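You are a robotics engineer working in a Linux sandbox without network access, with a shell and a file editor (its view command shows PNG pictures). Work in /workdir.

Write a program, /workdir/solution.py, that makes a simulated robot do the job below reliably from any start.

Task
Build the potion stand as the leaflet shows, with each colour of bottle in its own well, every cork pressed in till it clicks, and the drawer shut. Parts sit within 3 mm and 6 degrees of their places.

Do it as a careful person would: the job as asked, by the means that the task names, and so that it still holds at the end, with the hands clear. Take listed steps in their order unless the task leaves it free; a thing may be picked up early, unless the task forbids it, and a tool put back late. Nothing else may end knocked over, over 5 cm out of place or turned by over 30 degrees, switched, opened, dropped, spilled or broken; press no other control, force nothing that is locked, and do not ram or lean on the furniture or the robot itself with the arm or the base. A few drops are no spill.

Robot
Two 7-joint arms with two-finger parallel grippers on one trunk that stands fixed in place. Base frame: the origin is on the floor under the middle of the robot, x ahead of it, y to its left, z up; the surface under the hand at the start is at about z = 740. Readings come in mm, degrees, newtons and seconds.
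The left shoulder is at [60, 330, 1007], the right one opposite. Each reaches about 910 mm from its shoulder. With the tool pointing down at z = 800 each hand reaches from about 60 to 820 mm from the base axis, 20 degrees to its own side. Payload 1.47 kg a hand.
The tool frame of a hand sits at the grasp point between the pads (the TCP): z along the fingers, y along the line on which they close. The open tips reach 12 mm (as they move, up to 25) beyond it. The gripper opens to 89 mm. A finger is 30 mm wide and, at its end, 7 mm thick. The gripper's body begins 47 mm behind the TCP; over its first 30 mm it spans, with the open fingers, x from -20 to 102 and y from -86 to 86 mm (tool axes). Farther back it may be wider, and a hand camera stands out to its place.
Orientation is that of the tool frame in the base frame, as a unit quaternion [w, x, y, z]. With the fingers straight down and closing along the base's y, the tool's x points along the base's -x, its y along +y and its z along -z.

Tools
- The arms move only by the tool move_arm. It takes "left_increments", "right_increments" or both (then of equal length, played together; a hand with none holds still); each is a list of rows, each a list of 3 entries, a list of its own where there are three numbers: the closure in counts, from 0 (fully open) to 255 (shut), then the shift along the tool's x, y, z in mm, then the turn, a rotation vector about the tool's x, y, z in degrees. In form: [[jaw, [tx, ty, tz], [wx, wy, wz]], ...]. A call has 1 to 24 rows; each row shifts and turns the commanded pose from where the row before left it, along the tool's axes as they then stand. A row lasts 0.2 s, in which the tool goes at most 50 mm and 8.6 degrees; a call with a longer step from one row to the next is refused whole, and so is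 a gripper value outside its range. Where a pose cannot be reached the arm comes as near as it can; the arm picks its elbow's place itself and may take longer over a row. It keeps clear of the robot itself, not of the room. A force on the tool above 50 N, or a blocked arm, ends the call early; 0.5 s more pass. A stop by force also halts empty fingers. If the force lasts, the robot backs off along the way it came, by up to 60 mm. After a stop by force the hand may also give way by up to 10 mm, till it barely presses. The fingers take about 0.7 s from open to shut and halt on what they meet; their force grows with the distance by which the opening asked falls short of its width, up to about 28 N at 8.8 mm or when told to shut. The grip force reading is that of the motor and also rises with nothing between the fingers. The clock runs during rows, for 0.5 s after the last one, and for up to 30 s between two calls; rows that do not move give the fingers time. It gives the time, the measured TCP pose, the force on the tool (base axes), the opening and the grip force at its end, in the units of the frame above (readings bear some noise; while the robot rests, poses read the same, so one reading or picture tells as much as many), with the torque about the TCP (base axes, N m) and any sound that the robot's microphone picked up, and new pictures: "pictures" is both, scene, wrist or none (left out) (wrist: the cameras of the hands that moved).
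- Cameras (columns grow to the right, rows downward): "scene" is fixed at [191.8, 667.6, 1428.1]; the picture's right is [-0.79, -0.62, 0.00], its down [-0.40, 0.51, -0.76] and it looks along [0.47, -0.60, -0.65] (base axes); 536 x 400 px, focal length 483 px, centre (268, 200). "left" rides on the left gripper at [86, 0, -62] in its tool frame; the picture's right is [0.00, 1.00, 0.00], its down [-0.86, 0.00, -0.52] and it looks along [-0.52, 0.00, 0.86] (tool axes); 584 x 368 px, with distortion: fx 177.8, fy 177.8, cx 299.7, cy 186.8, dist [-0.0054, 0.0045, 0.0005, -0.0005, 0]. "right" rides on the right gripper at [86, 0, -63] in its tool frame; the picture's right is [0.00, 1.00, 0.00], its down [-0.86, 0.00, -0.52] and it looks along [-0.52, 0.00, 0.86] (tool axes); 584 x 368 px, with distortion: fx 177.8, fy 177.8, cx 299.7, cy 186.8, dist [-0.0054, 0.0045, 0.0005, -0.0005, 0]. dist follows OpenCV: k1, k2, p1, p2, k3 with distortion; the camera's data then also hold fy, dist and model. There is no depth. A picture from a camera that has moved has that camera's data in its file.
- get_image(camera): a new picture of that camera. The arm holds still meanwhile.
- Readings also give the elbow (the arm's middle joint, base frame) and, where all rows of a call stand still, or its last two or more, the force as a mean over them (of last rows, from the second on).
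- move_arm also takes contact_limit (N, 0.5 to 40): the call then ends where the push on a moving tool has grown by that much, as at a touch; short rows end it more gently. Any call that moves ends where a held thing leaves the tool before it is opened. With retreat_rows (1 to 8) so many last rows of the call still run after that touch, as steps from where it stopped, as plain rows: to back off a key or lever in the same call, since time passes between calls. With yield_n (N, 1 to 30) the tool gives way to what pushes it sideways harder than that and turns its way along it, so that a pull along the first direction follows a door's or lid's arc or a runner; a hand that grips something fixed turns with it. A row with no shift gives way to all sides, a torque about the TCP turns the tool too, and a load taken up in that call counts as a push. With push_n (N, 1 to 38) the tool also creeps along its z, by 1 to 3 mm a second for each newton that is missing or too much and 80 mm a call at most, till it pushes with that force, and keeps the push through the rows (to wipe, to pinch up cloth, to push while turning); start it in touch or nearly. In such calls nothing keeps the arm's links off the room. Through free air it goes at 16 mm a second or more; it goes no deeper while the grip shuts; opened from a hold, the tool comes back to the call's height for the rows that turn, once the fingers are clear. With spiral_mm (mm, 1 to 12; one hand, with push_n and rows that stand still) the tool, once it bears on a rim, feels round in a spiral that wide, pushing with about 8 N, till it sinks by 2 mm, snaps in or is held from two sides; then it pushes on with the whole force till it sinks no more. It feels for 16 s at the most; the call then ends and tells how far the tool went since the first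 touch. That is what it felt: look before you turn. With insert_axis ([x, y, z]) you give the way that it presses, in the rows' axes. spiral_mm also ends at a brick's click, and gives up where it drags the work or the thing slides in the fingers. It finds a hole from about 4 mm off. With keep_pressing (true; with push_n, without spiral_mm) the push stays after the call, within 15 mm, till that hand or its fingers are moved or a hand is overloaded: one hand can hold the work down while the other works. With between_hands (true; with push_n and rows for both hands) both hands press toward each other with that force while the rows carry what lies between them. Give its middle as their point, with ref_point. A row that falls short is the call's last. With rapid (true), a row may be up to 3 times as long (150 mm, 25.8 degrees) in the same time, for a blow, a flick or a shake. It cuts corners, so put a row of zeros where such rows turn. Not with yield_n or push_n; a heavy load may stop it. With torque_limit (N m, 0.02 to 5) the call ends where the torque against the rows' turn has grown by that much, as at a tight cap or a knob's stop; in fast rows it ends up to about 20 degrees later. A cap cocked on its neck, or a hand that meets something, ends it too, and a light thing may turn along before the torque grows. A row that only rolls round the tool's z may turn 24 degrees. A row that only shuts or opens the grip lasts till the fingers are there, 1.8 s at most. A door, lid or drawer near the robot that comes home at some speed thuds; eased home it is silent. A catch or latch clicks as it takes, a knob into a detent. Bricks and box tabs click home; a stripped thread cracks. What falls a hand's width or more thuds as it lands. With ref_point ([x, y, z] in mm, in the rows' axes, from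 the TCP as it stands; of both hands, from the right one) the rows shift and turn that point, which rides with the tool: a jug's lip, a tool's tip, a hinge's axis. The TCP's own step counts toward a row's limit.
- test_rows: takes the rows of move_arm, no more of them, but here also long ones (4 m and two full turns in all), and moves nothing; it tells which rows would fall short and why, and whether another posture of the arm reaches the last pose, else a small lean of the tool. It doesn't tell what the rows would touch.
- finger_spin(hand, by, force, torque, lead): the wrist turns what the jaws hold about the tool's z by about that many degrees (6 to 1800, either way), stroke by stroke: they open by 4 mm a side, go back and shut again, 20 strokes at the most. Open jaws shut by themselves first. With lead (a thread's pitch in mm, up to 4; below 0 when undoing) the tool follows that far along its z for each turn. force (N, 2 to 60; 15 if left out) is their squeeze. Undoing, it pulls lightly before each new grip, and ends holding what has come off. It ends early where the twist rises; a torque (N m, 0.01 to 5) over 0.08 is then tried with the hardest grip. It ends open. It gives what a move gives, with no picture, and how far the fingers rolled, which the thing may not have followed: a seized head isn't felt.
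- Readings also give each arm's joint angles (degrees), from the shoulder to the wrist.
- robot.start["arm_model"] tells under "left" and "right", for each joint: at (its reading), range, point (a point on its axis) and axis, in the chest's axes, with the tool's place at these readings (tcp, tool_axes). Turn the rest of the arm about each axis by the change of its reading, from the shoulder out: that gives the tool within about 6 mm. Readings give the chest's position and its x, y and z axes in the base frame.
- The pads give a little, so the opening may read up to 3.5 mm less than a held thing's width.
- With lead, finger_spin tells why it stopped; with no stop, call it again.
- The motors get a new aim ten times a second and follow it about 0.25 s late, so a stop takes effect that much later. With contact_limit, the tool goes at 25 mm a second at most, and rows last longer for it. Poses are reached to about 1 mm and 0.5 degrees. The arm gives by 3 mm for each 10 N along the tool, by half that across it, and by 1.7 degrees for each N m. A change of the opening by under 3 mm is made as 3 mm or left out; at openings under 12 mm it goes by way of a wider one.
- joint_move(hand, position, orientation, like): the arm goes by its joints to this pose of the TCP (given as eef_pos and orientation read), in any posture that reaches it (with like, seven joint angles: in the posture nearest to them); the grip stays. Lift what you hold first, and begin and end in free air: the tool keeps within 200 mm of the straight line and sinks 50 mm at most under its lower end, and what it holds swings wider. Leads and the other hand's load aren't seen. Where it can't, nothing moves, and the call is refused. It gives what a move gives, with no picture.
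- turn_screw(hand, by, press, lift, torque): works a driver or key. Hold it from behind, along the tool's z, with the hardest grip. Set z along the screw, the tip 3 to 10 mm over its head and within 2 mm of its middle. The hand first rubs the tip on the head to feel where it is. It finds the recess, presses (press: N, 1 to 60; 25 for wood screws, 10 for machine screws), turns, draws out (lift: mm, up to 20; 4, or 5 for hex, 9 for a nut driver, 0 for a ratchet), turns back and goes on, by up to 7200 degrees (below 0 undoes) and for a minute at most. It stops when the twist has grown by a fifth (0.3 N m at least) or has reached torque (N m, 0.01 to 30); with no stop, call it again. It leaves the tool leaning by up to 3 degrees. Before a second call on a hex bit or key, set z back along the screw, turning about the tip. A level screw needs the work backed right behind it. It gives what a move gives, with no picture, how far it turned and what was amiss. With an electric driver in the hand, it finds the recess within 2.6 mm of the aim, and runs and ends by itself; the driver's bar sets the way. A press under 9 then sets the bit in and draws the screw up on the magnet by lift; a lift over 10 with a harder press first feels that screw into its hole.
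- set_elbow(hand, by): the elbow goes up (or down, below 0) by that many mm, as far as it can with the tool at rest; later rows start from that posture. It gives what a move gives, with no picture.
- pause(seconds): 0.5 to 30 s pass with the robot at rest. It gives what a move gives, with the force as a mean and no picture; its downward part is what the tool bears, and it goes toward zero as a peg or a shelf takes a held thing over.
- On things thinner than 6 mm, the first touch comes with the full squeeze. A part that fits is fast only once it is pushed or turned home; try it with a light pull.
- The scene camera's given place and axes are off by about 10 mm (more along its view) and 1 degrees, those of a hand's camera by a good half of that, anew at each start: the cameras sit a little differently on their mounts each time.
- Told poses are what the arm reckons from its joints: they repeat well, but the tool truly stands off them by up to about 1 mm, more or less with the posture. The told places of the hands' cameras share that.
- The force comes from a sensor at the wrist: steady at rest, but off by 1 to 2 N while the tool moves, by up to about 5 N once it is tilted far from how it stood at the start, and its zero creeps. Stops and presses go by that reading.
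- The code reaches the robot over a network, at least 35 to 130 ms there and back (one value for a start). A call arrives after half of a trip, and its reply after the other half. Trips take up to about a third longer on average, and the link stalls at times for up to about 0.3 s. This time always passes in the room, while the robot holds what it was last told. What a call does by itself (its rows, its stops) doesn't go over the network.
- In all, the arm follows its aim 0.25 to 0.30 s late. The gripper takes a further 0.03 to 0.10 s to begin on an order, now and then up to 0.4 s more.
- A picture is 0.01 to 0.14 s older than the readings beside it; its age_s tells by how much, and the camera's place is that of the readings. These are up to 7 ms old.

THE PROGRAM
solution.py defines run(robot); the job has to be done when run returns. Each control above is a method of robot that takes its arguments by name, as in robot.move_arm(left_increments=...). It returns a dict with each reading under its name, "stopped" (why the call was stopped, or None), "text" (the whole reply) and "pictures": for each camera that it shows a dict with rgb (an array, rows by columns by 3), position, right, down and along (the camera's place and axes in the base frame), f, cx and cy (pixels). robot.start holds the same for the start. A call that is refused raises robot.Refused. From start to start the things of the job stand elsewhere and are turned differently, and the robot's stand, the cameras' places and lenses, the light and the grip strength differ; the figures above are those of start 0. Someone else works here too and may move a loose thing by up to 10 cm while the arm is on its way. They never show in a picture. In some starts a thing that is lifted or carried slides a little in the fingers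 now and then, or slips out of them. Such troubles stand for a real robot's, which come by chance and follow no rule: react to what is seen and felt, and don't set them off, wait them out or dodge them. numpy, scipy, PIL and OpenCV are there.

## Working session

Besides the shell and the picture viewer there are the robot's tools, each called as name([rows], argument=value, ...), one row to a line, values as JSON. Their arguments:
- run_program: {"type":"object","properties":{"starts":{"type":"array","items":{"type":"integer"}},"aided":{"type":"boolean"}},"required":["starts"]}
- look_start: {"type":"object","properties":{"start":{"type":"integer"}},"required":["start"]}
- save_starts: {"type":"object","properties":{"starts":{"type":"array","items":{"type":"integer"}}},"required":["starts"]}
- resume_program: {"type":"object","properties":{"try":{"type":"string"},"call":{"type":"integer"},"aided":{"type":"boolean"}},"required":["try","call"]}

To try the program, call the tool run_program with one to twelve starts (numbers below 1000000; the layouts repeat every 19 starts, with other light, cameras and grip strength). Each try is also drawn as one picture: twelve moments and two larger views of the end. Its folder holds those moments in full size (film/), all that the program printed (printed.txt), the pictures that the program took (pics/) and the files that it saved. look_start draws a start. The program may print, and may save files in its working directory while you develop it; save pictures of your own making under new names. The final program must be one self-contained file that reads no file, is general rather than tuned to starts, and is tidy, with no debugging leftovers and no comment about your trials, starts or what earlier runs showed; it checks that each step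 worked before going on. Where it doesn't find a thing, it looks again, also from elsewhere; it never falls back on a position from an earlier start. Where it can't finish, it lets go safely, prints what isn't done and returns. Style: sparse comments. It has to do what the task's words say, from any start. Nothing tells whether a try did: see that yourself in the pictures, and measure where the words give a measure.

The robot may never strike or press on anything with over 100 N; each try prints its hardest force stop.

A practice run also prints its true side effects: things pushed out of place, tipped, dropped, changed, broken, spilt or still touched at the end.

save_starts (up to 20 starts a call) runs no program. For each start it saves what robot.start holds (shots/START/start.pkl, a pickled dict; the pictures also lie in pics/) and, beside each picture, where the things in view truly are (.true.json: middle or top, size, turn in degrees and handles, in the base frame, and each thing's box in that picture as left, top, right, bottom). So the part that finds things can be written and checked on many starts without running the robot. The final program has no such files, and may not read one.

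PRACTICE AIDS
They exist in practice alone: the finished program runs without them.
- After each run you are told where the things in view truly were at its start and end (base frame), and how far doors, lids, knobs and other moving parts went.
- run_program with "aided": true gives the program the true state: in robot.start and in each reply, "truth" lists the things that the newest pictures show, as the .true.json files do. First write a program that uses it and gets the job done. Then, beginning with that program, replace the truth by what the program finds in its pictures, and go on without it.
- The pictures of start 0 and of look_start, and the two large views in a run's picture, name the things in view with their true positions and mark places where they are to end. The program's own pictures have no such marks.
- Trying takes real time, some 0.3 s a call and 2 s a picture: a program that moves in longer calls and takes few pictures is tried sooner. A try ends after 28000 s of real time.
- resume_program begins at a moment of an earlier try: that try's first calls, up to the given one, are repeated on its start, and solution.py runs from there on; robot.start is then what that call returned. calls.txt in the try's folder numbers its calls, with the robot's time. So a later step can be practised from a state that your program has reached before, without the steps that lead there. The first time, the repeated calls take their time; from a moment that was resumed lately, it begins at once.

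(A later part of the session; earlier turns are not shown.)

```bash
cd /workdir && sed -n 268,362p src/80_build.py; cat src/75_plan.py
```

```text
    def free_places(self, thing):
        """Yields the poses in which a part can be set down on the mat, place by place; the handiest first."""
        porch = box((-150, 75), span(0, 95), (0, 50), self.base.pose)
        solids = joined(self.solids([thing]), porch)
        radius = np.ptp(corners(thing.shape.boxes), axis=0).max() / 2
        P = carry(self.board.pose, patch((-170, 60), span(0, 320), 20))
        room = point_gaps(P + 3 * UP, solids).min(1) - radius
        ways = [np.linalg.norm(P - p, axis=1) for p in (carry(self.base.pose, (-120, 0, 0)), thing.pose[:3, 3])]
        rests = resting(thing)[:1 + (thing.shape is BOTTLE)]
        if thing.shape is CORK and thing.pose[2, 2] < -0.7:
            rests = [shift(z=13.5) @ spin("y", 125)]
        for rest in rests:
            turns, taken = [spin("z", a) @ rest for a in range(0, 360, 45)], []
            for p in P[np.argsort(ways[0] + ways[1] / 2 - 6 * np.minimum(room, 35))]:
                if len(taken) < 6 and all(np.linalg.norm(p - other) > 70 for other in taken):
                    poses = [moved(T, p + 0.5 * UP) for T in turns]
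                    poses = [T for T in poses if box_gap(placed(thing.shape.boxes, T), solids) > 5]
                    if poses:
                        taken.append(p)
                        yield poses[:1] if thing.shape is BOTTLE and rest[2, 2] > 0.9 else poses

    def detour(self, thing):
        """A transfer to a place from which the part can be seated; None if there is none."""
        obstacles = self.obstacles([thing])
        holds = list(dict.fromkeys((s.hand, s.grip) for s in islice(self.picks(thing, obstacles), 40)))
        for poses in self.free_places(thing) if holds else ():
            options = []
            for pose in poses:
                there = Transfer(holds, thing.shape, thing.pose, pose, 30 * UP, obstacles, obstacles)
                if there.pick:
                    options.append((there.cost + min(20, self.plan(thing, pose).cost), there))
            if options:
                return min(options, key=lambda o: o[0])[1]
        return None

    def takers(self, giver, hold, thing):
        """The grips by which the other hand can take a part out of this hold, each with its cost of seating it."""
        taker, (goal, way), options = self.other(giver), self.goal(thing), []
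        for grip, twin in product(GRIPS[thing.shape], alike(thing.shape, np.eye(4))):
            turned = Grip(twin @ grip.pose @ shift(z=tip_reach(grip.width)), grip.width, grip.cost, grip.seats)
            if box_gap(turned.swept(taker, 12), hold.swept(giver, 9)) > 5:
                puts = stances(taker, grip, thing.shape, goal, way, self.around_seat(thing), (9, 4)) if grip.seats else []
                options.append((min(best_stance(puts, 1)[0], 12 + grip.cost + 3 * grip.seats), turned))
        return sorted(options, key=lambda o: o[0])

    def picks(self, thing, obstacles):
        """Yields the stances in which a hand can take a loose part, the best first."""
        more = ASKEW[thing.shape] if thing.shape in ROUND and abs(thing.pose[2, 2]) < 0.7 else []
        options = [s for hand, grip in product(self.hands, GRIPS[thing.shape] + more)
                   for s in stances(hand, grip, thing.shape, thing.pose, 26 * UP, obstacles, (16, 9, 5), (0, 1, 2.2))[:3]]
        return (s for s in sorted(options, key=lambda s: s.cost) if s.q is not None)

    def relay(self, thing):
        """The best way to pick a part up for handing it over, or None. The tips may touch what it lies on."""
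        costs = [(2 * s.cost + s.hand.chain.strain(s.q).max() / 2 + cost, s)
                 for s in islice(self.picks(thing, placed(self.obstacles([thing]), shift(z=-1.6))), 12)
                 for cost, _ in self.takers(s.hand, s.grip, thing)[:1]]
        return min(costs, key=lambda c: c[0], default=(0, None))[1]

    def shut_in(self):
        """Bottles and corks near the stand that no hand could take once it is built."""
        built = joined(*[placed(t.shape.boxes, self.base.pose @ t.seat) for t in self.parts if t.shape is not CORK])
        return [t for t in self.loose() if t.shape in ROUND and gap(t.pose, self.base.pose)[0] < 170
                and not any(self.picks(t, joined(self.obstacles(self.loose()), grown(built, 5))))]

    def in_the_way(self, thing):
        """Loose parts that lie on the way to a part's seat."""
        goal, way = self.goal(thing)
        path = joined(*[placed(thing.shape.boxes, moved(goal, way * t)) for t in (0, 0.5, 1)])
        return [t for t in self.loose() if t is not thing and box_gap(t.boxes(), path) < 4]

    # -------------------------------------------------------------- handling

    def approach(self, stance, pose, q):
        self.stance = stance
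        self.make_room(stance.hand, stance.q)
        self.travel(stance.hand, pose, q)

    def pick(self, thing, stance):
        hand, believed = stance.hand, thing.pose
        log("pick", thing.name, tell(stance))
        hand.open(stance.opening)
        self.approach(stance, stance.off, stance.q[1])
        self.confirm(thing, self.look(hand))
        self.grasp(thing, stance, thing.pose @ inv(believed), stance.obstacles)
        hand.go(moved(hand.aimed, stance.way), 6)

    def grasp(self, thing, stance, correction, obstacles):
        hand, grip, goal = stance.hand, stance.grip, correction @ stance.pose
        if box_gap(placed(hand.boxes(stance.opening, grip.width), goal), obstacles) < -0.5:
            raise Trouble(f"the {thing.name} lies otherwise than was thought")
        hand.go(goal @ shift(z=-32))
        if not hand.line(goal, contact_limit=6) and gap(hand.pose, goal)[0] > 4:
            hand.line(goal @ shift(z=-45))


# ---------------------------------------------------------------- choosing grips

class Grip:
    """A way to hold a part: the fingertips' frame in the part's, the width there, and how little it is liked."""

    def __init__(self, tips, width, cost, seats):
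        self.pose, self.width, self.cost, self.seats = tips @ shift(z=-tip_reach(width)), width, cost, seats

    def swept(self, hand, spare):
        """The room that a hand takes in coming and going, in the part's frame."""
        return joined(*[placed(hand.boxes(self.width + spare, self.width), self.pose @ shift(z=-d)) for d in (0, 45)])


def grips(point, heading, pitch, width, cost=0.0, seats=True, swivel=0):
    """A grip, with the camera to either side. Those that can't seat a part serve to set it down elsewhere."""
    tips = shift(*point) @ aim(heading, pitch)
    return [Grip(tips @ spin("z", swivel + a), width, cost, seats) for a in (0, 180)]


def cork_grips(pitch, cost):
    """The finger's corner stays just off the top that the cork lies on, and its end crosses the head's underside."""
    x = min(0.0, 5.6 - 15 * np.cos(np.radians(pitch))) if pitch > 25 else 0.0
    return grips((x, 0, 1.0 + x * np.tan(np.radians(pitch))), 0, pitch, 14.6, cost)


def askew(shape, heading, pitch, aside, depth):
    """Grips on a lying cork or bottle from any side; it is held aside of the pads' middle, at some depth."""
    T = shift(z=4) @ spin("x", heading)
    across = carry(inv(T), corners(shape.boxes))[:, 1]
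    tips = T @ shift(y=(across.min() + across.max()) / 2) @ aim(0, 90 - pitch) @ shift(aside, 0, depth)
    return [Grip(tips @ spin("z", a), np.ptp(across), 3 + pitch / 30, False) for a in (0, 180)]


def side_on(point, depth, heading, width, swivel, cost=0.0):
    """Grips from two opposite faces, the tips going to some depth past a point; for parts that have fallen over."""
    return [g for a in (heading, heading + 180)
            for g in grips(carry(frame(point) @ spin("z", a), (depth, 0, 0)), a, 90, width, cost, False, swivel)]


SHELF_GRIPS = ([g for z, pitch in product((-4.5, 1.5), (0, -15, 15, -30, 30))
                for g in grips((0, 0, z), 90, pitch, 38.2, abs(pitch) / 30 + 0.4 * (z > 0))]
               + [g for y, pitch in ((0, 0), (22, 0), (22, 15)) for g in grips((0, y, 3), 90, pitch, 38.2, 2)]
               + [g for y in (-45, 45) for g in side_on((0, y, 5.3), 5, 0, 9.4, 90)]
               + [g for y, (z, pitch) in product((25, 45, 62), ((1, 0), (9.5, 180)))
                  for g in grips((0, y, z), 90, pitch, 38.2, abs(y - 45) / 40, seats=False)])
GRIPS = {
    SIDE: [g for x, z, pitch, cost in ((6, 54.5, 25, 0), (10, 52, 40, 0.5), (12, 52, 55, 1), (-20, 19, 50, 3))
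           for g in grips((x, 0, z), 0, pitch, 5.7, cost)] + grips((42.5, 0, 128), 0, 0, 5.7, 1, seats=False)
    + side_on((22, 0, 54), 3.3, 90, 55.5, 0) + side_on((-30, 0, 19.15), 3.3, 90, 53.3, 90, 0.5)
    + side_on((42.5, 0, 108), 3.3, 90, 14.6, 0) + side_on((42.5, 0, 135), 3.3, 90, 14.6, 0, 1),
    LOWER_SHELF: SHELF_GRIPS,
    UPPER_SHELF: SHELF_GRIPS,
    SIGN: [g for y, pitch in product((0, -20, 20), range(-60, 61, 12))
           for g in grips((0, y, 16), 90, pitch, 3, abs(pitch) / 50 + abs(y) / 40)]
    + [g for y, pitch in ((-40, 24), (40, -24)) for g in grips((0, y, 14), 90, pitch, 3, 1.5)]
    + [g for k, (y, width) in product((-1, 1), ((8, 40.2), (22, 40), (36, 38.1), (69, 26)))
       for g in side_on((0, k * y, width / 2), 2.1, 0, width, 90)],
    DRAWER: [g for y, z, pitch in product((-25, 25), (7.5, 14), (0, -15, 15)) if z > 10 or not pitch
             for g in grips((-21, y, z), 90, pitch, 3.8, abs(pitch) / 30 + z / 4)]
    + [g for y in (-36, 36) for g in side_on((0, y, 15.85), 0, 0, 31.7, 90) + grips((0, y, 16), 90, 180, 45.8, seats=False)
       + grips((0, y, 14), 90, 0, 45.8, 0.5, seats=False) + grips((21, y, 14), 90, 0, 3.8, 1, seats=False)],
    BOTTLE: [g for pitch, cost in ((0, 0.2), (20, 0), (45, 0.3), (60, 0.8))
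             for g in grips((0, 0, 18 + pitch / 25), 0, pitch, 23.2, cost)] + grips((9, 0, 24), 0, 90, 23.2, 2),
    CORK: [g for pitch, cost in ((0, 0), (20, 0), (35, 0.4), (45, 0), (60, 0.3)) for g in cork_grips(pitch, cost)]
    + grips((5.6, 0, 16.5), 0, 90, 14.6, 2.0)
    + [g for z in (10, 4.5) for g in grips((-8, 0, z), 0, 180, 14.6, 1.0, seats=False)]
    + grips((5.6, 0, 6), 0, 90, 14.6, seats=False)
    + [g for y in (-9, 9) for g in grips((5.6, y, 2.15), 0, 90, 20.7, 1.0, seats=False, swivel=90)],
}
GRIPS = {shape: [g for g in found if box_gap(placed(WRIST, g.pose), shape.boxes) > 3] for shape, found in GRIPS.items()}
ASKEW = {CORK: [g for heading, hold in product(range(0, 360, 20), ((0, 8, 5.6), (25, 10.9, 4.1), (45, 11.2, 3.9)))
                for g in askew(CORK, heading, *hold)],
         BOTTLE: [g for heading, hold in product((90, 270), ((0, 0, 9), (0, 8, 9), (25, 6, 6.5), (45, 8, 6.5)))
                  for g in askew(BOTTLE, heading, *hold)]}
TOUCHES = [Grip(aim(heading, pitch) @ shift(x=-edge) @ spin("z", a), 0, pitch / 15, False)
           for heading, pitch in product(range(0, 360, 20), (0, 25, 45, 60))
           for a, edge in (((0, 15), (180, 15), (90, 7), (270, 7)) if pitch else [(0, 0)])]
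PUSHES = {
    DRAWER: [g for a in (20, 35, 50) for g in
             grips(carry(shift(-36.7, 0, 16.2) @ aim(0, a), (15, 0, 0)), 0, a, 0, abs(a - 35) / 30)],
    CORK: [g for a in (0, 12, 24, 36) for g in
           grips(carry(shift(z=12.5) @ aim(0, a), (-14.5 * (a > 0), 0, 0)), 0, a, 0, a / 20)],
}


def alike(shape, pose):
    """The poses in which a part is the same as in this one, as far as a grip can use them."""
    if shape in ROUND and abs(pose[2, 2]) < 0.7:
        axis = unit(pose[:3, 2] * (1, 1, abs(pose[2, 2]) > 0.1))
        y = unit(np.cross(UP, axis))
        return [frame(pose[:3, 3], np.c_[np.cross(y, axis), y, axis])]
    step = 20 if shape in ROUND else 180 if shape in SHELVES else 360
    return [pose @ spin("z", a) for a in range(0, 360, step)]


class Stance:
    """A hand on a part at some place: the loaded hand comes or goes along way, the open one along its fingers."""

    def __init__(self, hand, grip, at, way, obstacles, spares, rises=(0,)):
        self.hand, self.grip, self.at, self.way, self.obstacles = hand, grip, at, way, obstacles
        self.cost = np.inf
        reach = np.linalg.norm(carry(at @ grip.pose, (0, 0, -279)) - hand.chain.points[0])
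        for rise, spare in product(rises, spares) if 200 < reach < 735 else ():
            self.pose, self.opening = moved(at @ grip.pose, rise * UP), grip.width + spare
            self.room = box_gap(placed(hand.boxes(self.opening, grip.width), self.pose), obstacles, 8)
            if self.room > 0.9:
                self.off, self.rise = self.pose @ shift(z=-45), rise
                self.cost = grip.cost / 2 + abs(reach - 480) / 250 + 0.5 / self.room + 4 / spare + rise / 3
                self.cost += (12 - box_gap(placed(WRIST, self.pose), obstacles, 12)) / 6
                self.cost += 1.5 * sum(max(gap(self.pose, T)) < 25 for T in hand.failures)
                break

    @cached_property
    def q(self):
        """Joint angles on the part, off it with open fingers, and along the way with the load; or None."""
        hand, margin = self.hand, min(self.room, 2) - 0.5
        for q in hand.chain.postures(self.pose)[:3]:
            ends = [World.straight(hand, q, self.pose, end, hand.boxes(opening), self.obstacles, margin)
                    for end, opening in ((self.off, self.opening), (moved(self.pose, self.way), self.grip.width))]
            if hand.chain.strain(q) < 3.5 and not any(end is None for end in ends):
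                return q, *ends
        return None


def stances(hand, grip, shape, pose, *rest):
    """A grip's stances on a part, the best first; a shelf is rather not turned end for end."""
    found = [Stance(hand, grip, at, *rest) for at in alike(shape, pose)]
    if shape in SHELVES:
        found[1].cost += 3
    return sorted([s for s in found if s.cost < np.inf], key=lambda s: s.cost)


def best_stance(options, enough=2):
    """The easiest of the first few stances that the arm can really take, with its cost."""
    able = islice((s for s in sorted(options, key=lambda s: s.cost) if s.cost < np.inf and s.q is not None), enough)
    return min([(s.cost + s.hand.chain.strain(s.q).max() / 2, s) for s in able], key=lambda c: c[0], default=(np.inf, None))


class Transfer:
    """The best hand and grip to take a part from one pose to another; pick is None if there is none."""

    def __init__(self, holds, shape, start, goal, way, before, after):
        options = []
        for hand, grip in holds:
            picks = stances(hand, grip, shape, start, 26 * UP, before, (16, 9, 5), (0, 1, 2.2))
            puts = stances(hand, grip, shape, goal, way, after, (9, 4)) if picks else []
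            if puts:
                options.append((picks[0].cost + puts[0].cost, picks, puts))
        self.pick, self.put, self.cost = None, None, np.inf
        for least, picks, puts in sorted(options, key=lambda o: o[0]):
            if least < self.cost - 0.6:
                cost, pick = best_stance(picks[:8])
                more, put = best_stance(puts[:8] if pick else [])
                if cost + more < self.cost:
                    self.cost, self.pick, self.put = cost + more, pick, put


def meeting(giver, hold, taker, grip, ground, obstacles):
    """The easiest stances of two hands on the same part in free air between the arms, or None."""
    turns, middle = Rotation.random(400, 0).as_matrix(), (hold.pose + grip.pose)[:3, 3] / 2
    places = [giver.chain.points[0] * (1, 0, 0) + (x, 0, ground + z) for x in (290, 380) for z in (200, 290)]
    poses = np.array([frame(p - R @ middle, R) for p in places for R in turns])
    awkward = poses[:, 2, 3] / 3
    for hand, g in (giver, hold), (taker, grip):
        wrist, shoulder = (poses @ g.pose @ shift(z=-279))[:, :3, 3], hand.chain.points[0]
        awkward = awkward + np.abs(np.linalg.norm(wrist - shoulder, axis=1) - 430)
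        awkward += 2 * np.maximum(0, 120 - wrist[:, 1] * np.sign(shoulder[1])) + 2 * np.maximum(0, ground + 260 - wrist[:, 2])

    def pairs():
        for at in poses[np.argsort(awkward)[:80]]:
            give, take = (Stance(hand, g, at, np.zeros(3), obstacles, [spare]) for hand, g, spare in ((giver, hold, 9), (taker, grip, 12)))
            if (give.cost + take.cost < np.inf and give.q is not None and take.q is not None
                    and World.clearance(taker, np.array(take.q), taker.boxes(take.opening), giver.solid(give.q[0])) > 4
                    and World.clearance(giver, give.q[0], placed(giver.load.shape.boxes, giver.grip), obstacles) > 20):
                yield give, take

    return min(islice(pairs(), 4), key=lambda pair: sum(s.cost + s.hand.chain.strain(s.q).max() for s in pair), default=None)
```

```bash
cd /workdir && cat src/50_hand.py src/60_world.py
```

```text
# ---------------------------------------------------------------- the hands

class Trouble(Exception):
    """A step didn't work; it may be tried again."""


class Hand:
    def __init__(self, robot, side):
        self.robot, self.side, self.chain = robot, side, Chain(robot.start, side)
        self.mount = Unknown([7, 7, 7, 0.7, 0.7, 0.7])
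        self.jaw, self.load, self.grip, self.width, self.seats = 0, None, None, 0.0, True
        self.white, self.failures, self.clicks = None, [], 0
        self.read(robot.start)
        self.aimed, self.picture = self.pose, robot.start["pictures"][side]
        self.camera = inv(self.pose) @ camera_pose(self.picture)
        x, y, z = self.chain.points[0]
        self.body = joined(box(span(x, 72), span(y, 72), (0, z + 70)), drum(150, (0, z + 150), shift(x, -y)),
                           box((-300, 30), span(0, 80), (0, z + 800)))

    def read(self, reply):
        w, x, y, z = reply[self.side + "_orientation"]
        self.pose = frame(reply[self.side + "_eef_pos"], Rotation.from_quat([x, y, z, w]).as_matrix())
        self.q = np.array(reply[self.side + "_joint angles"], float)
        self.force = np.array(reply[self.side + "_wrist_force"], float)
        self.opening = reply[self.side + "_opening"]
        self.stopped = reply["stopped"]
        self.clicks += any(line.startswith("heard") and ("snap" in line or "click" in line)
                           for line in reply["text"].splitlines())
        self.text = reply["text"]  # DEV
        if self.load:
            self.load.pose = self.pose @ self.grip
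            if self.opening < max(self.width - 4.5, 0.3 * self.width):
                self.slipped()

    def slipped(self):
        """The fingers have given: when they come to rest, they tell if they still hold the part."""
        thing = self.let_go()
        self.call("pause", seconds=1)
        self.aimed, thing.lost = self.pose, self.opening < 0.9
        if thing.lost:
            raise Trouble(f"the {thing.name} slipped out of the {self.side} hand")
        self.take(thing, False)
        raise Trouble(f"the {thing.name} turned in the {self.side} hand")

    def call(self, tool, **arguments):
        try:
            self.read(getattr(self.robot, tool)(**arguments))
        except self.robot.Refused as refusal:
            raise Trouble(f"{tool} was refused: {refusal}") from None

    def take(self, thing, seats):
        self.load, self.grip, self.width, self.seats = thing, inv(self.pose) @ thing.pose, self.opening, seats

    def let_go(self):
        thing, self.load = self.load, None
        return thing

    def rows(self, steps, **options):
        rows = [[self.jaw, s[:3].tolist(), s[3:].tolist()] for s in steps]
        self.call("move_arm", **{self.side + "_increments": rows}, **options)

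    def line(self, goal, pace=30.0, **options):
        """Straight to a pose; False if something stopped the hand."""
        start = self.aimed
        distance, angle = gap(start, goal)
        n = int(max(distance / pace, angle / 7)) + 1
        poses = [blend(start, goal, i / n) for i in range(n + 1)]
        steps = [untwist(inv(a) @ b) for a, b in zip(poses, poses[1:])]
        for i in range(0, n, 24):
            self.aimed = poses[min(n, i + 24)]
            self.rows(steps[i:i + 24], **options)
            if self.stopped:
                way = goal[:3, 3] - start[:3, 3]
                self.aimed = blend(start, goal, (self.pose[:3, 3] - start[:3, 3]) @ way / (way @ way + 1e-9))
                break
        self.aimed = blend(self.aimed, self.pose, 1 if max(gap(self.aimed, self.pose)) > 4 else 0.2)
        return not self.stopped

    def go(self, goal, pace=30.0, **options):
        if not self.line(goal, pace, **options) or max(gap(self.pose, goal)) > 5:
            raise Trouble(f"the {self.side} hand didn't get to its place ({self.stopped or 'out of reach'})")

    def swing(self, goal, q, halvings=2):
        """By the joints; where the arm finds no way, by halves, and the shortest of them straight."""
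        x, y, z, w = Rotation.from_matrix(goal[:3, :3]).as_quat().tolist()
        try:
            self.read(self.robot.joint_move(hand=self.side, position=goal[:3, 3].tolist(), orientation=[w, x, y, z],
                                            like=q.tolist()))
        except self.robot.Refused:
            log("REFUSED", self.side, halvings, self.q, q)
            if halvings and np.abs(q - self.q).max() > 12:
                middle = (self.q + q) / 2
                self.swing(self.chain.forward(middle)[0][0], middle, halvings - 1)
                self.swing(goal, q, halvings - 1)
            else:
                self.go(goal)
            return
        self.aimed = self.pose if self.stopped else goal
        if self.stopped:
            raise Trouble(f"the {self.side} arm was stopped on its way ({self.stopped})")

    def press(self, way, most):
        """Pushes ever harder along a way, giving to the sides, till a step after a click; then draws back."""
        R, sunk, idle, clicks = self.aimed[:3, :3], np.zeros(3), self.force, self.clicks
        push, aside = 0.0, np.zeros(3)
        for _ in range(20):
            clicked, step = self.clicks > clicks, way * np.clip((most - push) / 2, 0.6, 3.5) + np.clip(0.2 * aside, -1, 1)
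            self.rows([np.r_[step @ R, 0, 0, 0]])
            push, sunk = (idle - self.force) @ way, sunk + step
            aside = self.force - idle + push * way
            log("press", self.pose[:3, 3] - self.aimed[:3, 3], self.force, self.clicks - clicks)
            if clicked or self.stopped or push > most - 0.5:
                break
        if not self.stopped:
            self.rows([np.r_[-sunk @ R / 8, 0, 0, 0]] * 8)
        self.aimed = self.pose

    def pinches(self, boxes):
        """Whether both pads bear on these solids, give or take a little to either side."""
        pad = patch(span(0, 14), (tip_reach(self.width) - 40, tip_reach(self.width) - 1), 2)[:, (0, 2, 1)]
        return any(all(point_gaps(carry(self.pose, pad + (0, y, 0)), boxes).min() < 0
                       for y in span(aside, max(0.0, self.width / 2 - 1.8))) for aside in (0, -1.5, 1.5))

    def open(self, opening):
        jaw = int(np.clip(round((88.9 - opening) / 0.3505), 0, 255)) if opening else 255
        if jaw != self.jaw:
            self.jaw = jaw
            self.rows([np.zeros(6)])

    def boxes(self, opening=None, narrowest=None):
        return joined(finger_boxes(self.opening if opening is None else opening, narrowest), grown(WRIST, 3))

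    def loaded(self, *poses):
        """The hand with its load; at the given poses also with the load slid down in the fingers."""
        holds = [self.grip] + [inv(T) @ shift(z=-25) @ T @ self.grip for T in poses] if self.load else []
        return joined(self.boxes(), *[placed(self.load.shape.boxes, hold) for hold in holds])

    def links(self, q):
        """Centres and radii of balls that cover the arm, for rows of joint angles."""
        _, P, axes = self.chain.forward(q)
        balls = [(P[:, 0] + (P[:, 2] - P[:, 0]) * t, 75) for t in (0.4, 0.7, 1)]
        balls += [(P[:, 3] + (P[:, 4] - P[:, 3]) * t, 85 - 25 * t) for t in np.linspace(0, 1, 6)]
        balls += [(P[:, 4] + axes[:, 5] * k, 55) for k in (-45, 45)]
        return np.stack([c for c, _ in balls], 1), np.array([r for _, r in balls])

    def solid(self, q=None):
        """The whole arm as boxes in the base frame."""
        centres, radii = self.links(self.q if q is None else q)
        balls = [box(*[span(v, 0.8 * r) for v in c]) for c, r in zip(centres[0], radii)]
        return joined(placed(self.boxes(), self.pose if q is None else self.chain.forward(q)[0][0]), *balls)

    def own_blockers(self, pose):
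        return placed(joined(grown(finger_boxes(self.opening), 1.2), PALM), pose)


# ---------------------------------------------------------------- the work place, and moving about in it

UP = np.array([0.0, 0.0, 1.0])
LIFTS = ((0, 0, 0), (0, 0, 50), (0, 0, 110), (-70, 0, 60), (-40, 0, 180), (-110, 0, 250))


def moved(T, by):
    return frame(by) @ T


def patch(x, y, step, z=0.0):
    """A level grid of points."""
    lines = [np.linspace(a, b, int((b - a) / step) + 1) for a, b in (x, y)]
    return np.stack(np.meshgrid(*lines, [z], indexing="ij"), -1).reshape(-1, 3)


class Thing:
    """A part; its seat is its pose in the finished stand, where it mates with its hosts over some depth."""

    def __init__(self, name, shape, tint=None, seat=np.eye(4), hosts=(), depth=0.0):
        self.name, self.shape, self.tint = name, shape, tint
        self.seat, self.hosts, self.depth = seat, hosts, depth
        self.pose, self.lost, self.placed, self.done = None, True, False, False
        self.tries = self.moves = 0

    def boxes(self):
        return placed(self.shape.boxes, self.pose)


class World:
    def __init__(self, robot):
        self.robot = robot
        self.left, self.right = self.hands = Hand(robot, "left"), Hand(robot, "right")
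        self.board = Thing("board", BOARD)
        self.things = [self.board]

    def other(self, hand):
        return self.right if hand is self.left else self.left

    def height(self, p):
        """The height of the mat or the table under a point."""
        x, y, _ = carry(inv(self.board.pose), p)
        (x0, x1), (y0, y1) = MAT_SPAN
        return self.board.pose[2, 3] - (0 if x0 < x < x1 and y0 < y < y1 else MAT_THICKNESS)

    def headroom(self):
        """How high something may stand that isn't known of."""
        return max([32] + [np.ptp(corners(t.shape.boxes)[:, 2]) for t in self.things if t.lost and t.pose is not None])

    def solids(self, ignore=()):
        return joined(*[t.boxes() for t in self.things if not t.lost and t not in ignore])

    def nudgeable(self, thing):
        """The loose corks that a bigger thing may have pushed aside in falling."""
        return [t for t in self.things if t.shape is CORK and thing.shape is not CORK and not t.placed and not t.lost]

    def obstacles(self, ignore=()):
        ground = joined(box(*MAT_SPAN, (-50, 0)), box(span(0, 1500), span(0, 1500), (-300, -MAT_THICKNESS)))
        return joined(self.solids(ignore), placed(ground, self.board.pose))

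    @staticmethod
    def clearance(hand, q, boxes, obstacles, poses=None):
        """The least gap between obstacles and an arm that carries these boxes through rows of joint angles."""
        poses = hand.chain.forward(q)[0] if poses is None else poses
        (centres, radii), obstacles = hand.links(q), joined(obstacles, hand.body)
        arm = (point_gaps(centres[:, 4:].reshape(-1, 3), obstacles).min(1).reshape(len(centres), -1) - radii[4:]).min()
        return min(arm - 8, box_gap(joined(*[placed(boxes, T) for T in poses]), obstacles))

    @staticmethod
    def straight(hand, q, start, goal, boxes, obstacles, margin):
        """The joint angles at the end of a straight move, or None if it is blocked or out of reach."""
        distance, angle = gap(start, goal)
        poses = np.array([blend(start, goal, t) for t in np.linspace(0, 1, int(max(distance / 12, angle / 5)) + 2)])
        Q, ok = hand.chain.solve(poses, np.tile(q, (len(poses), 1)), margin=4)
        smooth = ok.all() and np.abs(np.diff(Q, axis=0)).max() < 14 and hand.chain.strain(Q).max() < 6
        return Q[-1] if smooth and World.clearance(hand, Q, boxes, obstacles, poses) >= margin else None

    @staticmethod
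    def swings(hand, q0, q1):
        """A move by the joints, cut into short legs: on a long one the arm picks its own way."""
        Q = np.linspace(q0, q1, int(np.abs(q1 - q0).max() / 50) + 2)[1:]
        return list(zip(hand.chain.forward(Q)[0], Q))

    def roam(self, hand, ends, boxes, obstacles):
        """Joint angles from one end to the other, through two random trees; None if these don't meet."""
        rng = np.random.default_rng(len(hand.failures))
        rooms = np.array([self.clearance(hand, q, boxes, obstacles) - 1 for q in ends])

        def reach(a, b):
            for Q in np.linspace(a, b, 3 * int(np.abs(b - a).max() / 7 + 1) + 1)[1:].reshape(-1, 3, 7):
                wanted = min(18, (rooms + 0.5 * np.abs(Q[:, None] - ends).max(2).min(0)).min())
                if self.clearance(hand, Q, boxes, obstacles) < wanted:
                    break
                a = Q[-1]
            return a

        trees = [[[q]] for q in ends]
        for k in range(300):
            target = ends[0] + rng.random() * (ends[1] - ends[0]) + rng.normal(size=7) * (30, 25, 12, 20, 35, 35, 40)
            target = np.clip(target, hand.chain.low + 12, hand.chain.high - 12)
            for tree in trees[::1 if k % 2 else -1]:
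                branch = min(tree, key=lambda b: np.linalg.norm(b[-1] - target))
                target = reach(branch[-1], target)
                tree.append(branch + [target])
            rest, path = trees[0][-1] + trees[1][-1][::-1], [ends[0]]
            if np.allclose(trees[0][-1][-1], trees[1][-1][-1]):
                while len(rest) > 1:
                    rest = rest[next((i for i in range(len(rest) - 1, 1, -1) if np.allclose(reach(rest[0], rest[i]), rest[i])), 1):]
                    path.append(rest[0])
                return path
        return None

    def route(self, hand, goal, q, roaming=True):
        """Legs to a pose, or None; straight ones have no joint angles."""
        firm, boxes = hand.loaded(), hand.loaded(hand.pose, goal)
        obstacles = joined(self.obstacles([hand.load]), grown(self.other(hand).solid(), 4))
        ends = [(hand.pose, hand.q), (goal, q)]
        margins = [min(4, self.clearance(hand, at, firm, obstacles, [T]) - 0.5) for T, at in ends]
        if margins[1] < -4:
            return None
        if gap(hand.pose, goal)[0] < 150 and np.abs(q - hand.q).max() < 30:
            if self.straight(hand, hand.q, hand.pose, goal, boxes, obstacles, min(margins)) is not None:
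                return [(goal, None)]

        @cache
        def raised(end, lift):
            (T, at), carried = ends[end], boxes if lift[0] else firm
            return self.straight(hand, at, T, moved(T, lift), carried, obstacles, margins[end]) if any(lift) else at

        def legs(a, path, b):
            middle = [leg for p, r in zip(path, path[1:]) for leg in self.swings(hand, p, r)][:-1]
            return [(moved(hand.pose, a), None)] * any(a) + middle + [(moved(goal, b), path[-1])] + [(goal, None)] * any(b)

        wary = joined(obstacles, box(span(0, 900), span(0, 900), (-50, self.headroom()), self.board.pose))
        for a, b in sorted(product(LIFTS, LIFTS), key=lambda p: np.abs(p).sum()):
            p, r = raised(0, a), raised(1, b)
            if p is not None and r is not None:
                if self.clearance(hand, np.linspace(p, r, int(np.abs(r - p).max() / 3) + 2), boxes, wary) >= 18:
                    return legs(a, [p, r], b)
        a, b = (LIFTS[bool(self.clearance(hand, at, boxes, wary) < 20 and raised(end, LIFTS[1]) is not None)]
                for end, (_, at) in enumerate(ends))
        stops = np.array([raised(0, a), raised(1, b)])
        path = roaming and self.roam(hand, stops, boxes, wary if self.clearance(hand, stops, boxes, wary) > 4 else obstacles)
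        log("roam", hand.side, roaming, path and len(path))
        return legs(a, path, b) if path else None

    def travel(self, hand, goal, q, may_park=True):
        legs = self.route(hand, goal, q, not may_park)
        for movers in ([self.other(hand)], [hand, self.other(hand)]) if may_park else ():
            if legs is None:
                self.park(*movers)
                legs = self.route(hand, goal, q)
        if legs is None:
            raise Trouble(f"no clear way for the {hand.side} hand")
        for pose, at in legs:
            hand.go(pose) if at is None else hand.swing(pose, at)
        if at is not None:
            hand.call("pause", seconds=0.5)

    def make_room(self, hand, q):
        """Parks the other arm if it is near this one at any of these rows of joint angles."""
        other = self.other(hand)
        if self.clearance(hand, np.array(q), hand.loaded(), other.solid()) < 12:
            self.park(other)

    def park(self, *hands):
        """Takes hands to their own sides, out of each other's way, if there is a way."""
        for hand in hands:
            x, y, z = hand.chain.points[0]
            place = shift(x + 170, y * 1.7, z + 80)
            options = [(place @ aim(a), q) for a in range(0, 360, 45) for q in hand.chain.postures(place @ aim(a))[:1]]
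            if gap(hand.pose, place)[0] > 10:
                pose, q = min(options, key=lambda o: hand.chain.strain(o[1]) + np.abs(o[1] - hand.q).max() / 200)
                with suppress(Trouble):
                    self.travel(hand, pose, q, may_park=False)

    def lens(self, hand, pose, other_q=None):
        blockers = joined(hand.own_blockers(pose), self.other(hand).solid(other_q))
        return Lens(hand.picture, pose @ hand.camera, hand.mount, blockers)

    def look(self, hand):
        picture = self.robot.get_image(camera=hand.side)["pictures"][hand.side]
        view = View(picture, hand.mount, joined(hand.own_blockers(hand.pose), grown(self.other(hand).solid(), 1)))
        P = carry(self.board.pose, patch((-190, 110), span(0, 350), 20))
        u, v = np.rint(view.project(P[view.shows(P + UP, self.solids())])).astype(int).T
        if hand.white is None or len(u) > 150:
            hand.white = np.median(view.image[v, u] if len(u) > 20 else view.image.reshape(-1, 3), 0)
        view.white = hand.white
        return view

    def reachable(self, hand, pose, margin=20.0, obstacles=None):
        """Joint angles for an empty hand at a pose, clear of everything; else None."""
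        obstacles = self.obstacles() if obstacles is None else obstacles
        if box_gap(placed(hand.boxes(), pose), obstacles) >= margin:
            for q in hand.chain.postures(pose)[:3]:
                if hand.chain.strain(q) < 4 and self.clearance(hand, q, hand.boxes(), obstacles) >= margin:
                    return q
        return None

    @staticmethod
    def viewpoints(hand, point, obstacles, margin):
        """Poses within reach from which a hand's camera has a point in the free part of its picture."""
        poses = [frame(point) @ aim(heading, slope) @ spin("z", roll) @ shift(z=-distance) @ spin("y", aside)
                 @ frame(-hand.camera[:3, 3]) for heading, slope, roll, distance, aside in
                 product(range(0, 360, 24), (35, 55, 72), (0, 90, 180, 270), (140, 185, 250), (0, 22))]
        return [T for T in poses if 280 < np.linalg.norm(carry(T, (0, 0, -279)) - hand.chain.points[0]) < 690
                and T[2, 2] < -0.2 and box_gap(placed(hand.boxes(), T), obstacles, margin) >= margin]

    def survey(self, points, times=2.0):
        """Yields views from above till each of these points on the table has been seen well enough."""
        low, high = points.min(0), points.max(0)
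        places = patch((low[0] - 40, high[0]), (low[1], high[1]), 75, self.board.pose[2, 3])
        options, lowest = [], max(150, self.headroom() + 48)
        for hand, p, height, swung in product(self.hands, places, (lowest, lowest + 65), (-60, 0, 60)):
            x, y, _ = p - hand.chain.points[0]
            pose = frame(p + height * UP) @ aim(np.degrees(np.arctan2(y, x)) + swung, -8)
            across = -p[1] * np.sign(hand.chain.points[0, 1])
            if 280 < np.hypot(x, y) < 720 and across < 110 and box_gap(placed(hand.boxes(), pose), self.solids()) > 20:
                lens = Lens(hand.picture, pose @ hand.camera, hand.mount, hand.own_blockers(pose))
                eye = lens.pose[:3, 3]
                near = np.clip((400 - np.linalg.norm(points - eye, axis=1)) / 160, 0, 1)
                near[near > 0] *= lens.shows(points[near > 0] + 8 * UP, self.solids(), 12)
                options.append((hand, pose, eye, near))
        need, hand = np.full(len(points), times), None

        def gain(option):
            return np.minimum(option[3], need).mean() * (1 if option[0] is hand else 0.6)

        while options and need.mean() > 0.03 * times:
            options.sort(key=gain)
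            if gain(options[-1]) < 0.012:
                break
            mover, pose, eye, near = options.pop()
            q = self.reachable(mover, pose)
            if q is not None:
                if hand not in (None, mover):
                    self.park(hand)
                hand = mover
                with suppress(Trouble):
                    self.travel(hand, pose, q)
                    need = np.maximum(need - near, 0)
                    options = [o for o in options if np.linalg.norm(o[2] - eye) > 70]
                    yield self.look(hand)
```

```bash
cd /workdir && cat src/30_view.py
```

```text
# ---------------------------------------------------------------- pictures

class Unknown:
    """A small rigid motion to be estimated, with the spread expected of it."""

    def __init__(self, spread):
        self.x, self.spread = np.zeros(6), np.array(spread, float)


class Lens:
    """A camera at a place: what it would show, without a picture."""

    def __init__(self, picture, told, mount, blockers, wobble=(0.6, 0.12)):
        self.told, self.mount, self.blockers = told, mount, blockers
        self.wobble = Unknown(np.repeat(wobble, 3))
        self.focal = np.array([picture["f"], picture.get("fy", picture["f"])])
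        self.centre = np.array([picture["cx"], picture["cy"]])
        self.dist = np.array(picture.get("dist", np.zeros(5)), float)
        self.size = np.array(picture["rgb"].shape[1::-1])

    @property
    def pose(self):
        return self.told @ twist(self.mount.x) @ twist(self.wobble.x)

    def pixels(self, C):
        """Pixels of points given in the camera's frame."""
        z = np.maximum(C[..., 2], 1.0)
        x, y = np.clip(C[..., 0] / z, -2.5, 2.5), np.clip(C[..., 1] / z, -2.5, 2.5)
        k1, k2, p1, p2, k3 = self.dist
        r = x * x + y * y
        g = 1 + r * (k1 + r * (k2 + r * k3))
        bent = [x * g + 2 * p1 * x * y + p2 * (r + 2 * x * x), y * g + p1 * (r + 2 * y * y) + 2 * p2 * x * y]
        return np.stack(bent, -1) * self.focal + self.centre

    def project(self, P):
        return self.pixels(carry(inv(self.pose), P))

    def rays(self, uv):
        """Rays of unit depth through pixels, in the base frame."""
        K = np.array([[self.focal[0], 0, self.centre[0]], [0, self.focal[1], self.centre[1]], [0, 0, 1]])
        xy = cv2.undistortPoints(np.float64(uv).reshape(-1, 1, 2), K, self.dist)[:, 0]
        return np.c_[xy, np.ones(len(xy))] @ self.pose[:3, :3].T

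    def shows(self, P, boxes=joined(), border=3):
        T = self.pose
        C = carry(inv(T), P)
        uv = self.pixels(C)
        ok = (C[:, 2] > 20) & (uv > border).all(1) & (uv < self.size - 1 - border).all(1)
        ok[ok] = first_hit(T[:3, 3], P[ok] - T[:3, 3], joined(self.blockers, boxes)) > 1
        return ok

    def outline(self, shape, T, others=joined(), most=None):
        """The edges of a shape that this view shows: points, pixels, normals, brighter side, lengths.

        A normal is one pixel long, or 0.6 mm where that is more: the shapes are no truer than that."""
        eye = self.pose[:3, 3]
        sight = unit(carry(inv(T), eye) - shape.samples[:, 0])
        first, second = np.einsum("nki,ni->kn", shape.samples[:, 2:], sight) > 0
        pick = np.nonzero((first ^ second) | (first & (shape.styles[:, 0] == 0)))[0]
        if most and len(pick) > most:
            pick = pick[np.linspace(0, len(pick) - 1, most).astype(int)]
        boxes = joined(placed(grown(shape.boxes, -0.5), T), others)
        pick = pick[self.shows(carry(T, shape.samples[pick, 0]), boxes)]
        P, step, n1, n2 = (shape.samples[pick] @ T[:3, :3].T).transpose(1, 0, 2)
        P = P + T[:3, 3]
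        across = unit(np.cross(step, P - eye))
        uv, along, aside = self.project(np.array([P, P + step * 0.1, P + across * 0.1]))
        along = (along - uv) * 10
        normal = unit(along[:, ::-1] * (1, -1))
        scale = 10 * ((aside - uv) * normal).sum(1, keepdims=True)
        across, normal = across * np.sign(scale), normal * np.clip(0.6 * np.abs(scale), 1, 4)
        brighter = np.where((first ^ second)[pick], -shape.styles[pick, 1] * np.sign((across * (n1 + n2)).sum(1)),
                            shape.styles[pick, 2] * np.sign((across * (n1 - n2)).sum(1)))
        return P, uv, normal, brighter, np.minimum(np.linalg.norm(along, axis=1) / 3, 1)


def camera_pose(picture):
    axes = np.array([picture[k] for k in ("right", "down", "along")]).T
    return frame(picture["position"], Rotation.from_matrix(axes).as_matrix())


class View(Lens):
    def __init__(self, picture, mount, blockers, wobble=(0.6, 0.12)):
        super().__init__(picture, camera_pose(picture), mount, blockers, wobble)
        rgb = np.float32(picture["rgb"])
        self.image = cv2.GaussianBlur(rgb, (0, 0), 0.6)
        grain = np.median(np.abs(self.image - cv2.GaussianBlur(rgb, (0, 0), 1.5)))
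        self.faint = 1.0 + 2.5 * grain

    def edges(self, uv, normal, brighter, reach):
        """Offsets along the normals to the nearest clear edges, and their strengths from 0 to 1."""
        s = np.arange(-np.ceil(reach) - 1, np.ceil(reach) + 1.1, 0.5)
        line = uv[:, None] + normal[:, None] * s[:, None]
        along = (normal[:, ::-1] * (1, -1))[:, None]
        profile = sum(cv2.remap(self.image, np.float32(line + k * along), None, cv2.INTER_CUBIC,
                                borderMode=cv2.BORDER_REPLICATE) for k in (-0.8, 0, 0.8)) / 3
        slope = profile[:, 2:] - profile[:, :-2]
        g = np.linalg.norm(slope, axis=2) * (slope.sum(2) * brighter[:, None] >= 0)
        left, middle, right, s = g[:, :-2], g[:, 1:-1], g[:, 2:], s[2:-2]
        peak = (middle >= left) & (middle > right)
        merit = peak * np.sqrt(np.maximum(middle - self.faint, 0)) * np.exp(-(s / reach) ** 2)
        best = np.arange(len(uv)), merit.argmax(1)
        a, b, c = left[best], middle[best], right[best]
        offset = s[best[1]] + np.clip(0.25 * (a - c) / np.minimum(a - 2 * b + c, -1e-6), -0.3, 0.3)
        return offset, (merit[best] > 0) * np.clip((b / self.faint - 1) / 2, 0, 1)

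    @cached_property
    def nearness(self):
        """For eight directions, how near each pixel is to an edge of that direction."""
        image = cv2.GaussianBlur(self.image, (0, 0), 0.6)
        gx, gy = (cv2.Sobel(image, cv2.CV_32F, *d, scale=1 / 8) for d in ((1, 0), (0, 1)))
        xx, yy, xy = (gx * gx).sum(2), (gy * gy).sum(2), (gx * gy).sum(2)
        g, angle = np.sqrt(np.hypot(xx - yy, 2 * xy)), np.arctan2(2 * xy, xx - yy) / 2
        v, u = np.float32(np.indices(g.shape))
        ridge = np.all([g >= cv2.remap(g, u + k * np.cos(angle), v + k * np.sin(angle), cv2.INTER_LINEAR)
                        for k in (-1, 1)], 0)
        g = ridge * np.maximum(g - 0.7 * self.faint, 0)
        g = g / (g + 0.5 * self.faint + 0.02 * image.mean(2))
        maps = np.float32([g * np.clip((np.abs(np.cos(angle - a)) - 0.85) / 0.11, 0, 1)
                           for a in np.arange(8) * np.pi / 8])
        for k in range(4):
            kernel = cv2.getStructuringElement(cv2.MORPH_RECT if k % 2 else cv2.MORPH_CROSS, (3, 3))
            maps = np.maximum(maps, [cv2.dilate(m, kernel) * (4 - k) / (5 - k) for m in maps])
        return cv2.GaussianBlur(np.vstack(maps - 0.4 * maps.mean(0)), (0, 0), 0.6).reshape(maps.shape).astype(np.float16)

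    def match(self, P, normal, weight):
        """Edge scores of many placings P[k] of the same outline."""
        u, v = np.clip(np.rint(self.project(P)), 0, self.size - 1).astype(int).transpose(2, 0, 1)
        direction = np.rint(np.arctan2(normal[:, 1], normal[:, 0]) * 8 / np.pi).astype(int) % 8
        return self.nearness[direction, v, u] @ weight


# ---------------------------------------------------------------- fitting shapes to pictures

class Fit(Unknown):
    """A shape near a pose; spread holds in the anchor's frame. Only the listed views count, if any."""

    def __init__(self, shape, pose, spread, anchor=None, views=None):
        super().__init__(spread)
        self.shape, self.guess, self.views = shape, pose, views
        self.anchor = frame(pose[:3, 3]) if anchor is None else anchor
        self.support = self.seen = 0.0

    @property
    def pose(self):
        return self.anchor @ twist(self.x) @ inv(self.anchor) @ self.guess

    def boxes(self):
        return placed(grown(self.shape.boxes, 0.6), self.pose)

    def scatter(self, views, others=joined(), rounds=5, count=300):
        """Random search for the start of the fit."""
        rng = np.random.default_rng(0)
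        width = self.spread.copy()
        for _ in range(rounds):
            X = self.x + rng.normal(size=(count, 6)) * width * (np.arange(count) > 0)[:, None]
            R = self.anchor[:3, :3] @ Rotation.from_rotvec(np.radians(X[:, 3:])).as_matrix()
            score, total = -0.004 * ((X / self.spread) ** 2).sum(1), 1e-9
            matches = np.zeros(count)
            for view in self.views or views:
                P, _, normal, _, weight = view.outline(self.shape, self.pose, others, 250)
                P = carry(inv(self.anchor @ twist(self.x)), P)
                matches += view.match(P @ R.transpose(0, 2, 1) + carry(self.anchor, X[:, None, :3]), normal, weight)
                total += weight.sum()
            elite = X[np.argsort(-score - matches / total)[:count // 15]]
            self.x, width = elite[0], 0.75 * elite.std(0) + 0.2 * width


class Problem:
    """Fits seen in views. Unknown are the fits, the wobble of views that aren't steady and, if asked, the mounts."""

    def __init__(self, views, fits, others=joined(), mounts=False, steady=False):
        self.views, self.fits, self.others = views, fits, others
        cameras = [v.wobble for v in views if not steady] + [v.mount for v in views if mounts]
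        self.unknowns = list(dict.fromkeys(fits + cameras))
        self.columns = {u: slice(6 * i, 6 * i + 6) for i, u in enumerate(self.unknowns)}
        self.prior = np.concatenate([u.spread for u in self.unknowns]) ** -2.0

    def equations(self):
        for view, (i, fit) in product(self.views, enumerate(self.fits)):
            if fit.views and view not in fit.views:
                continue
            around = joined(self.others, *[f.boxes() for f in self.fits if f is not fit])
            P, uv, normal, brighter, length = view.outline(fit.shape, fit.pose, around)
            if not len(P):
                continue
            pull = (((view.project(P + 0.1 * np.eye(3)[:, None]) - uv) * normal).sum(2) / (normal ** 2).sum(1)).T * 10
            J = np.zeros((len(P), len(self.prior)))
            for unknown, T, sign in ((fit, fit.anchor @ twist(fit.x), 1), (view.wobble, view.pose, -1),
                                     (view.mount, view.pose, -1)):
                if unknown in self.columns:
                    lever = np.radians(np.cross(P - T[:3, 3], pull))
                    J[:, self.columns[unknown]] = sign * np.c_[pull @ T[:3, :3], lever @ T[:3, :3]]
            yield view, (uv, normal, brighter), J, length, np.full(len(P), i)

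    def solve(self, reaches=(3, 2, 1.5, 1.2)):
        """Robust least squares on the edges. Each fit learns how much of it was seen, and how well it agrees."""
        for reach in reaches:
            rows = [(*view.edges(*marks, reach), *rest) for view, marks, *rest in self.equations()]
            if not rows:
                return
            offset, strength, J, length, owner = map(np.concatenate, zip(*rows))
            x = np.concatenate([u.x for u in self.unknowns])
            step = np.zeros(len(x))
            for scale in (1.0, 0.6, 0.4, 0.35):
                weight = 4 * strength * length / (1 + ((offset - J @ step) / (scale * reach)) ** 2) ** 2
                normal = J.T @ (J * weight[:, None]) + np.diag(self.prior)
                step = np.linalg.solve(normal, J.T @ (weight * offset) - self.prior * x)
            for u in self.unknowns:
                u.x = u.x + step[self.columns[u]]
        agree = np.minimum(2 * strength, 1) * np.exp(-((offset - J @ step) / 0.8) ** 2)
        for i, fit in enumerate(self.fits):
            fit.seen = length[owner == i].sum()
            fit.support = (agree * length)[owner == i].sum() / (fit.seen + 2)

    def doubt(self, joints, weights):
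        """How uncertain the views leave the first fit's place, at the worst of these (point, other fit) pairs."""
        normal = np.diag(self.prior) + sum(J.T @ (J * length[:, None]) for _, _, J, length, _ in self.equations())
        covariance, worst = np.linalg.inv(normal), 0.0
        for p, other in joints:
            A = np.zeros((3, len(normal)))
            for fit, sign in (self.fits[0], 1), (other, -1):
                R, lever = fit.anchor[:3, :3], p - fit.anchor[:3, 3]
                A[:, self.columns[fit]] = sign * np.c_[R, np.radians(np.cross(R.T, lever)).T]
            worst = max(worst, np.diag(A @ covariance @ A.T) @ weights)
        return np.sqrt(worst)
```

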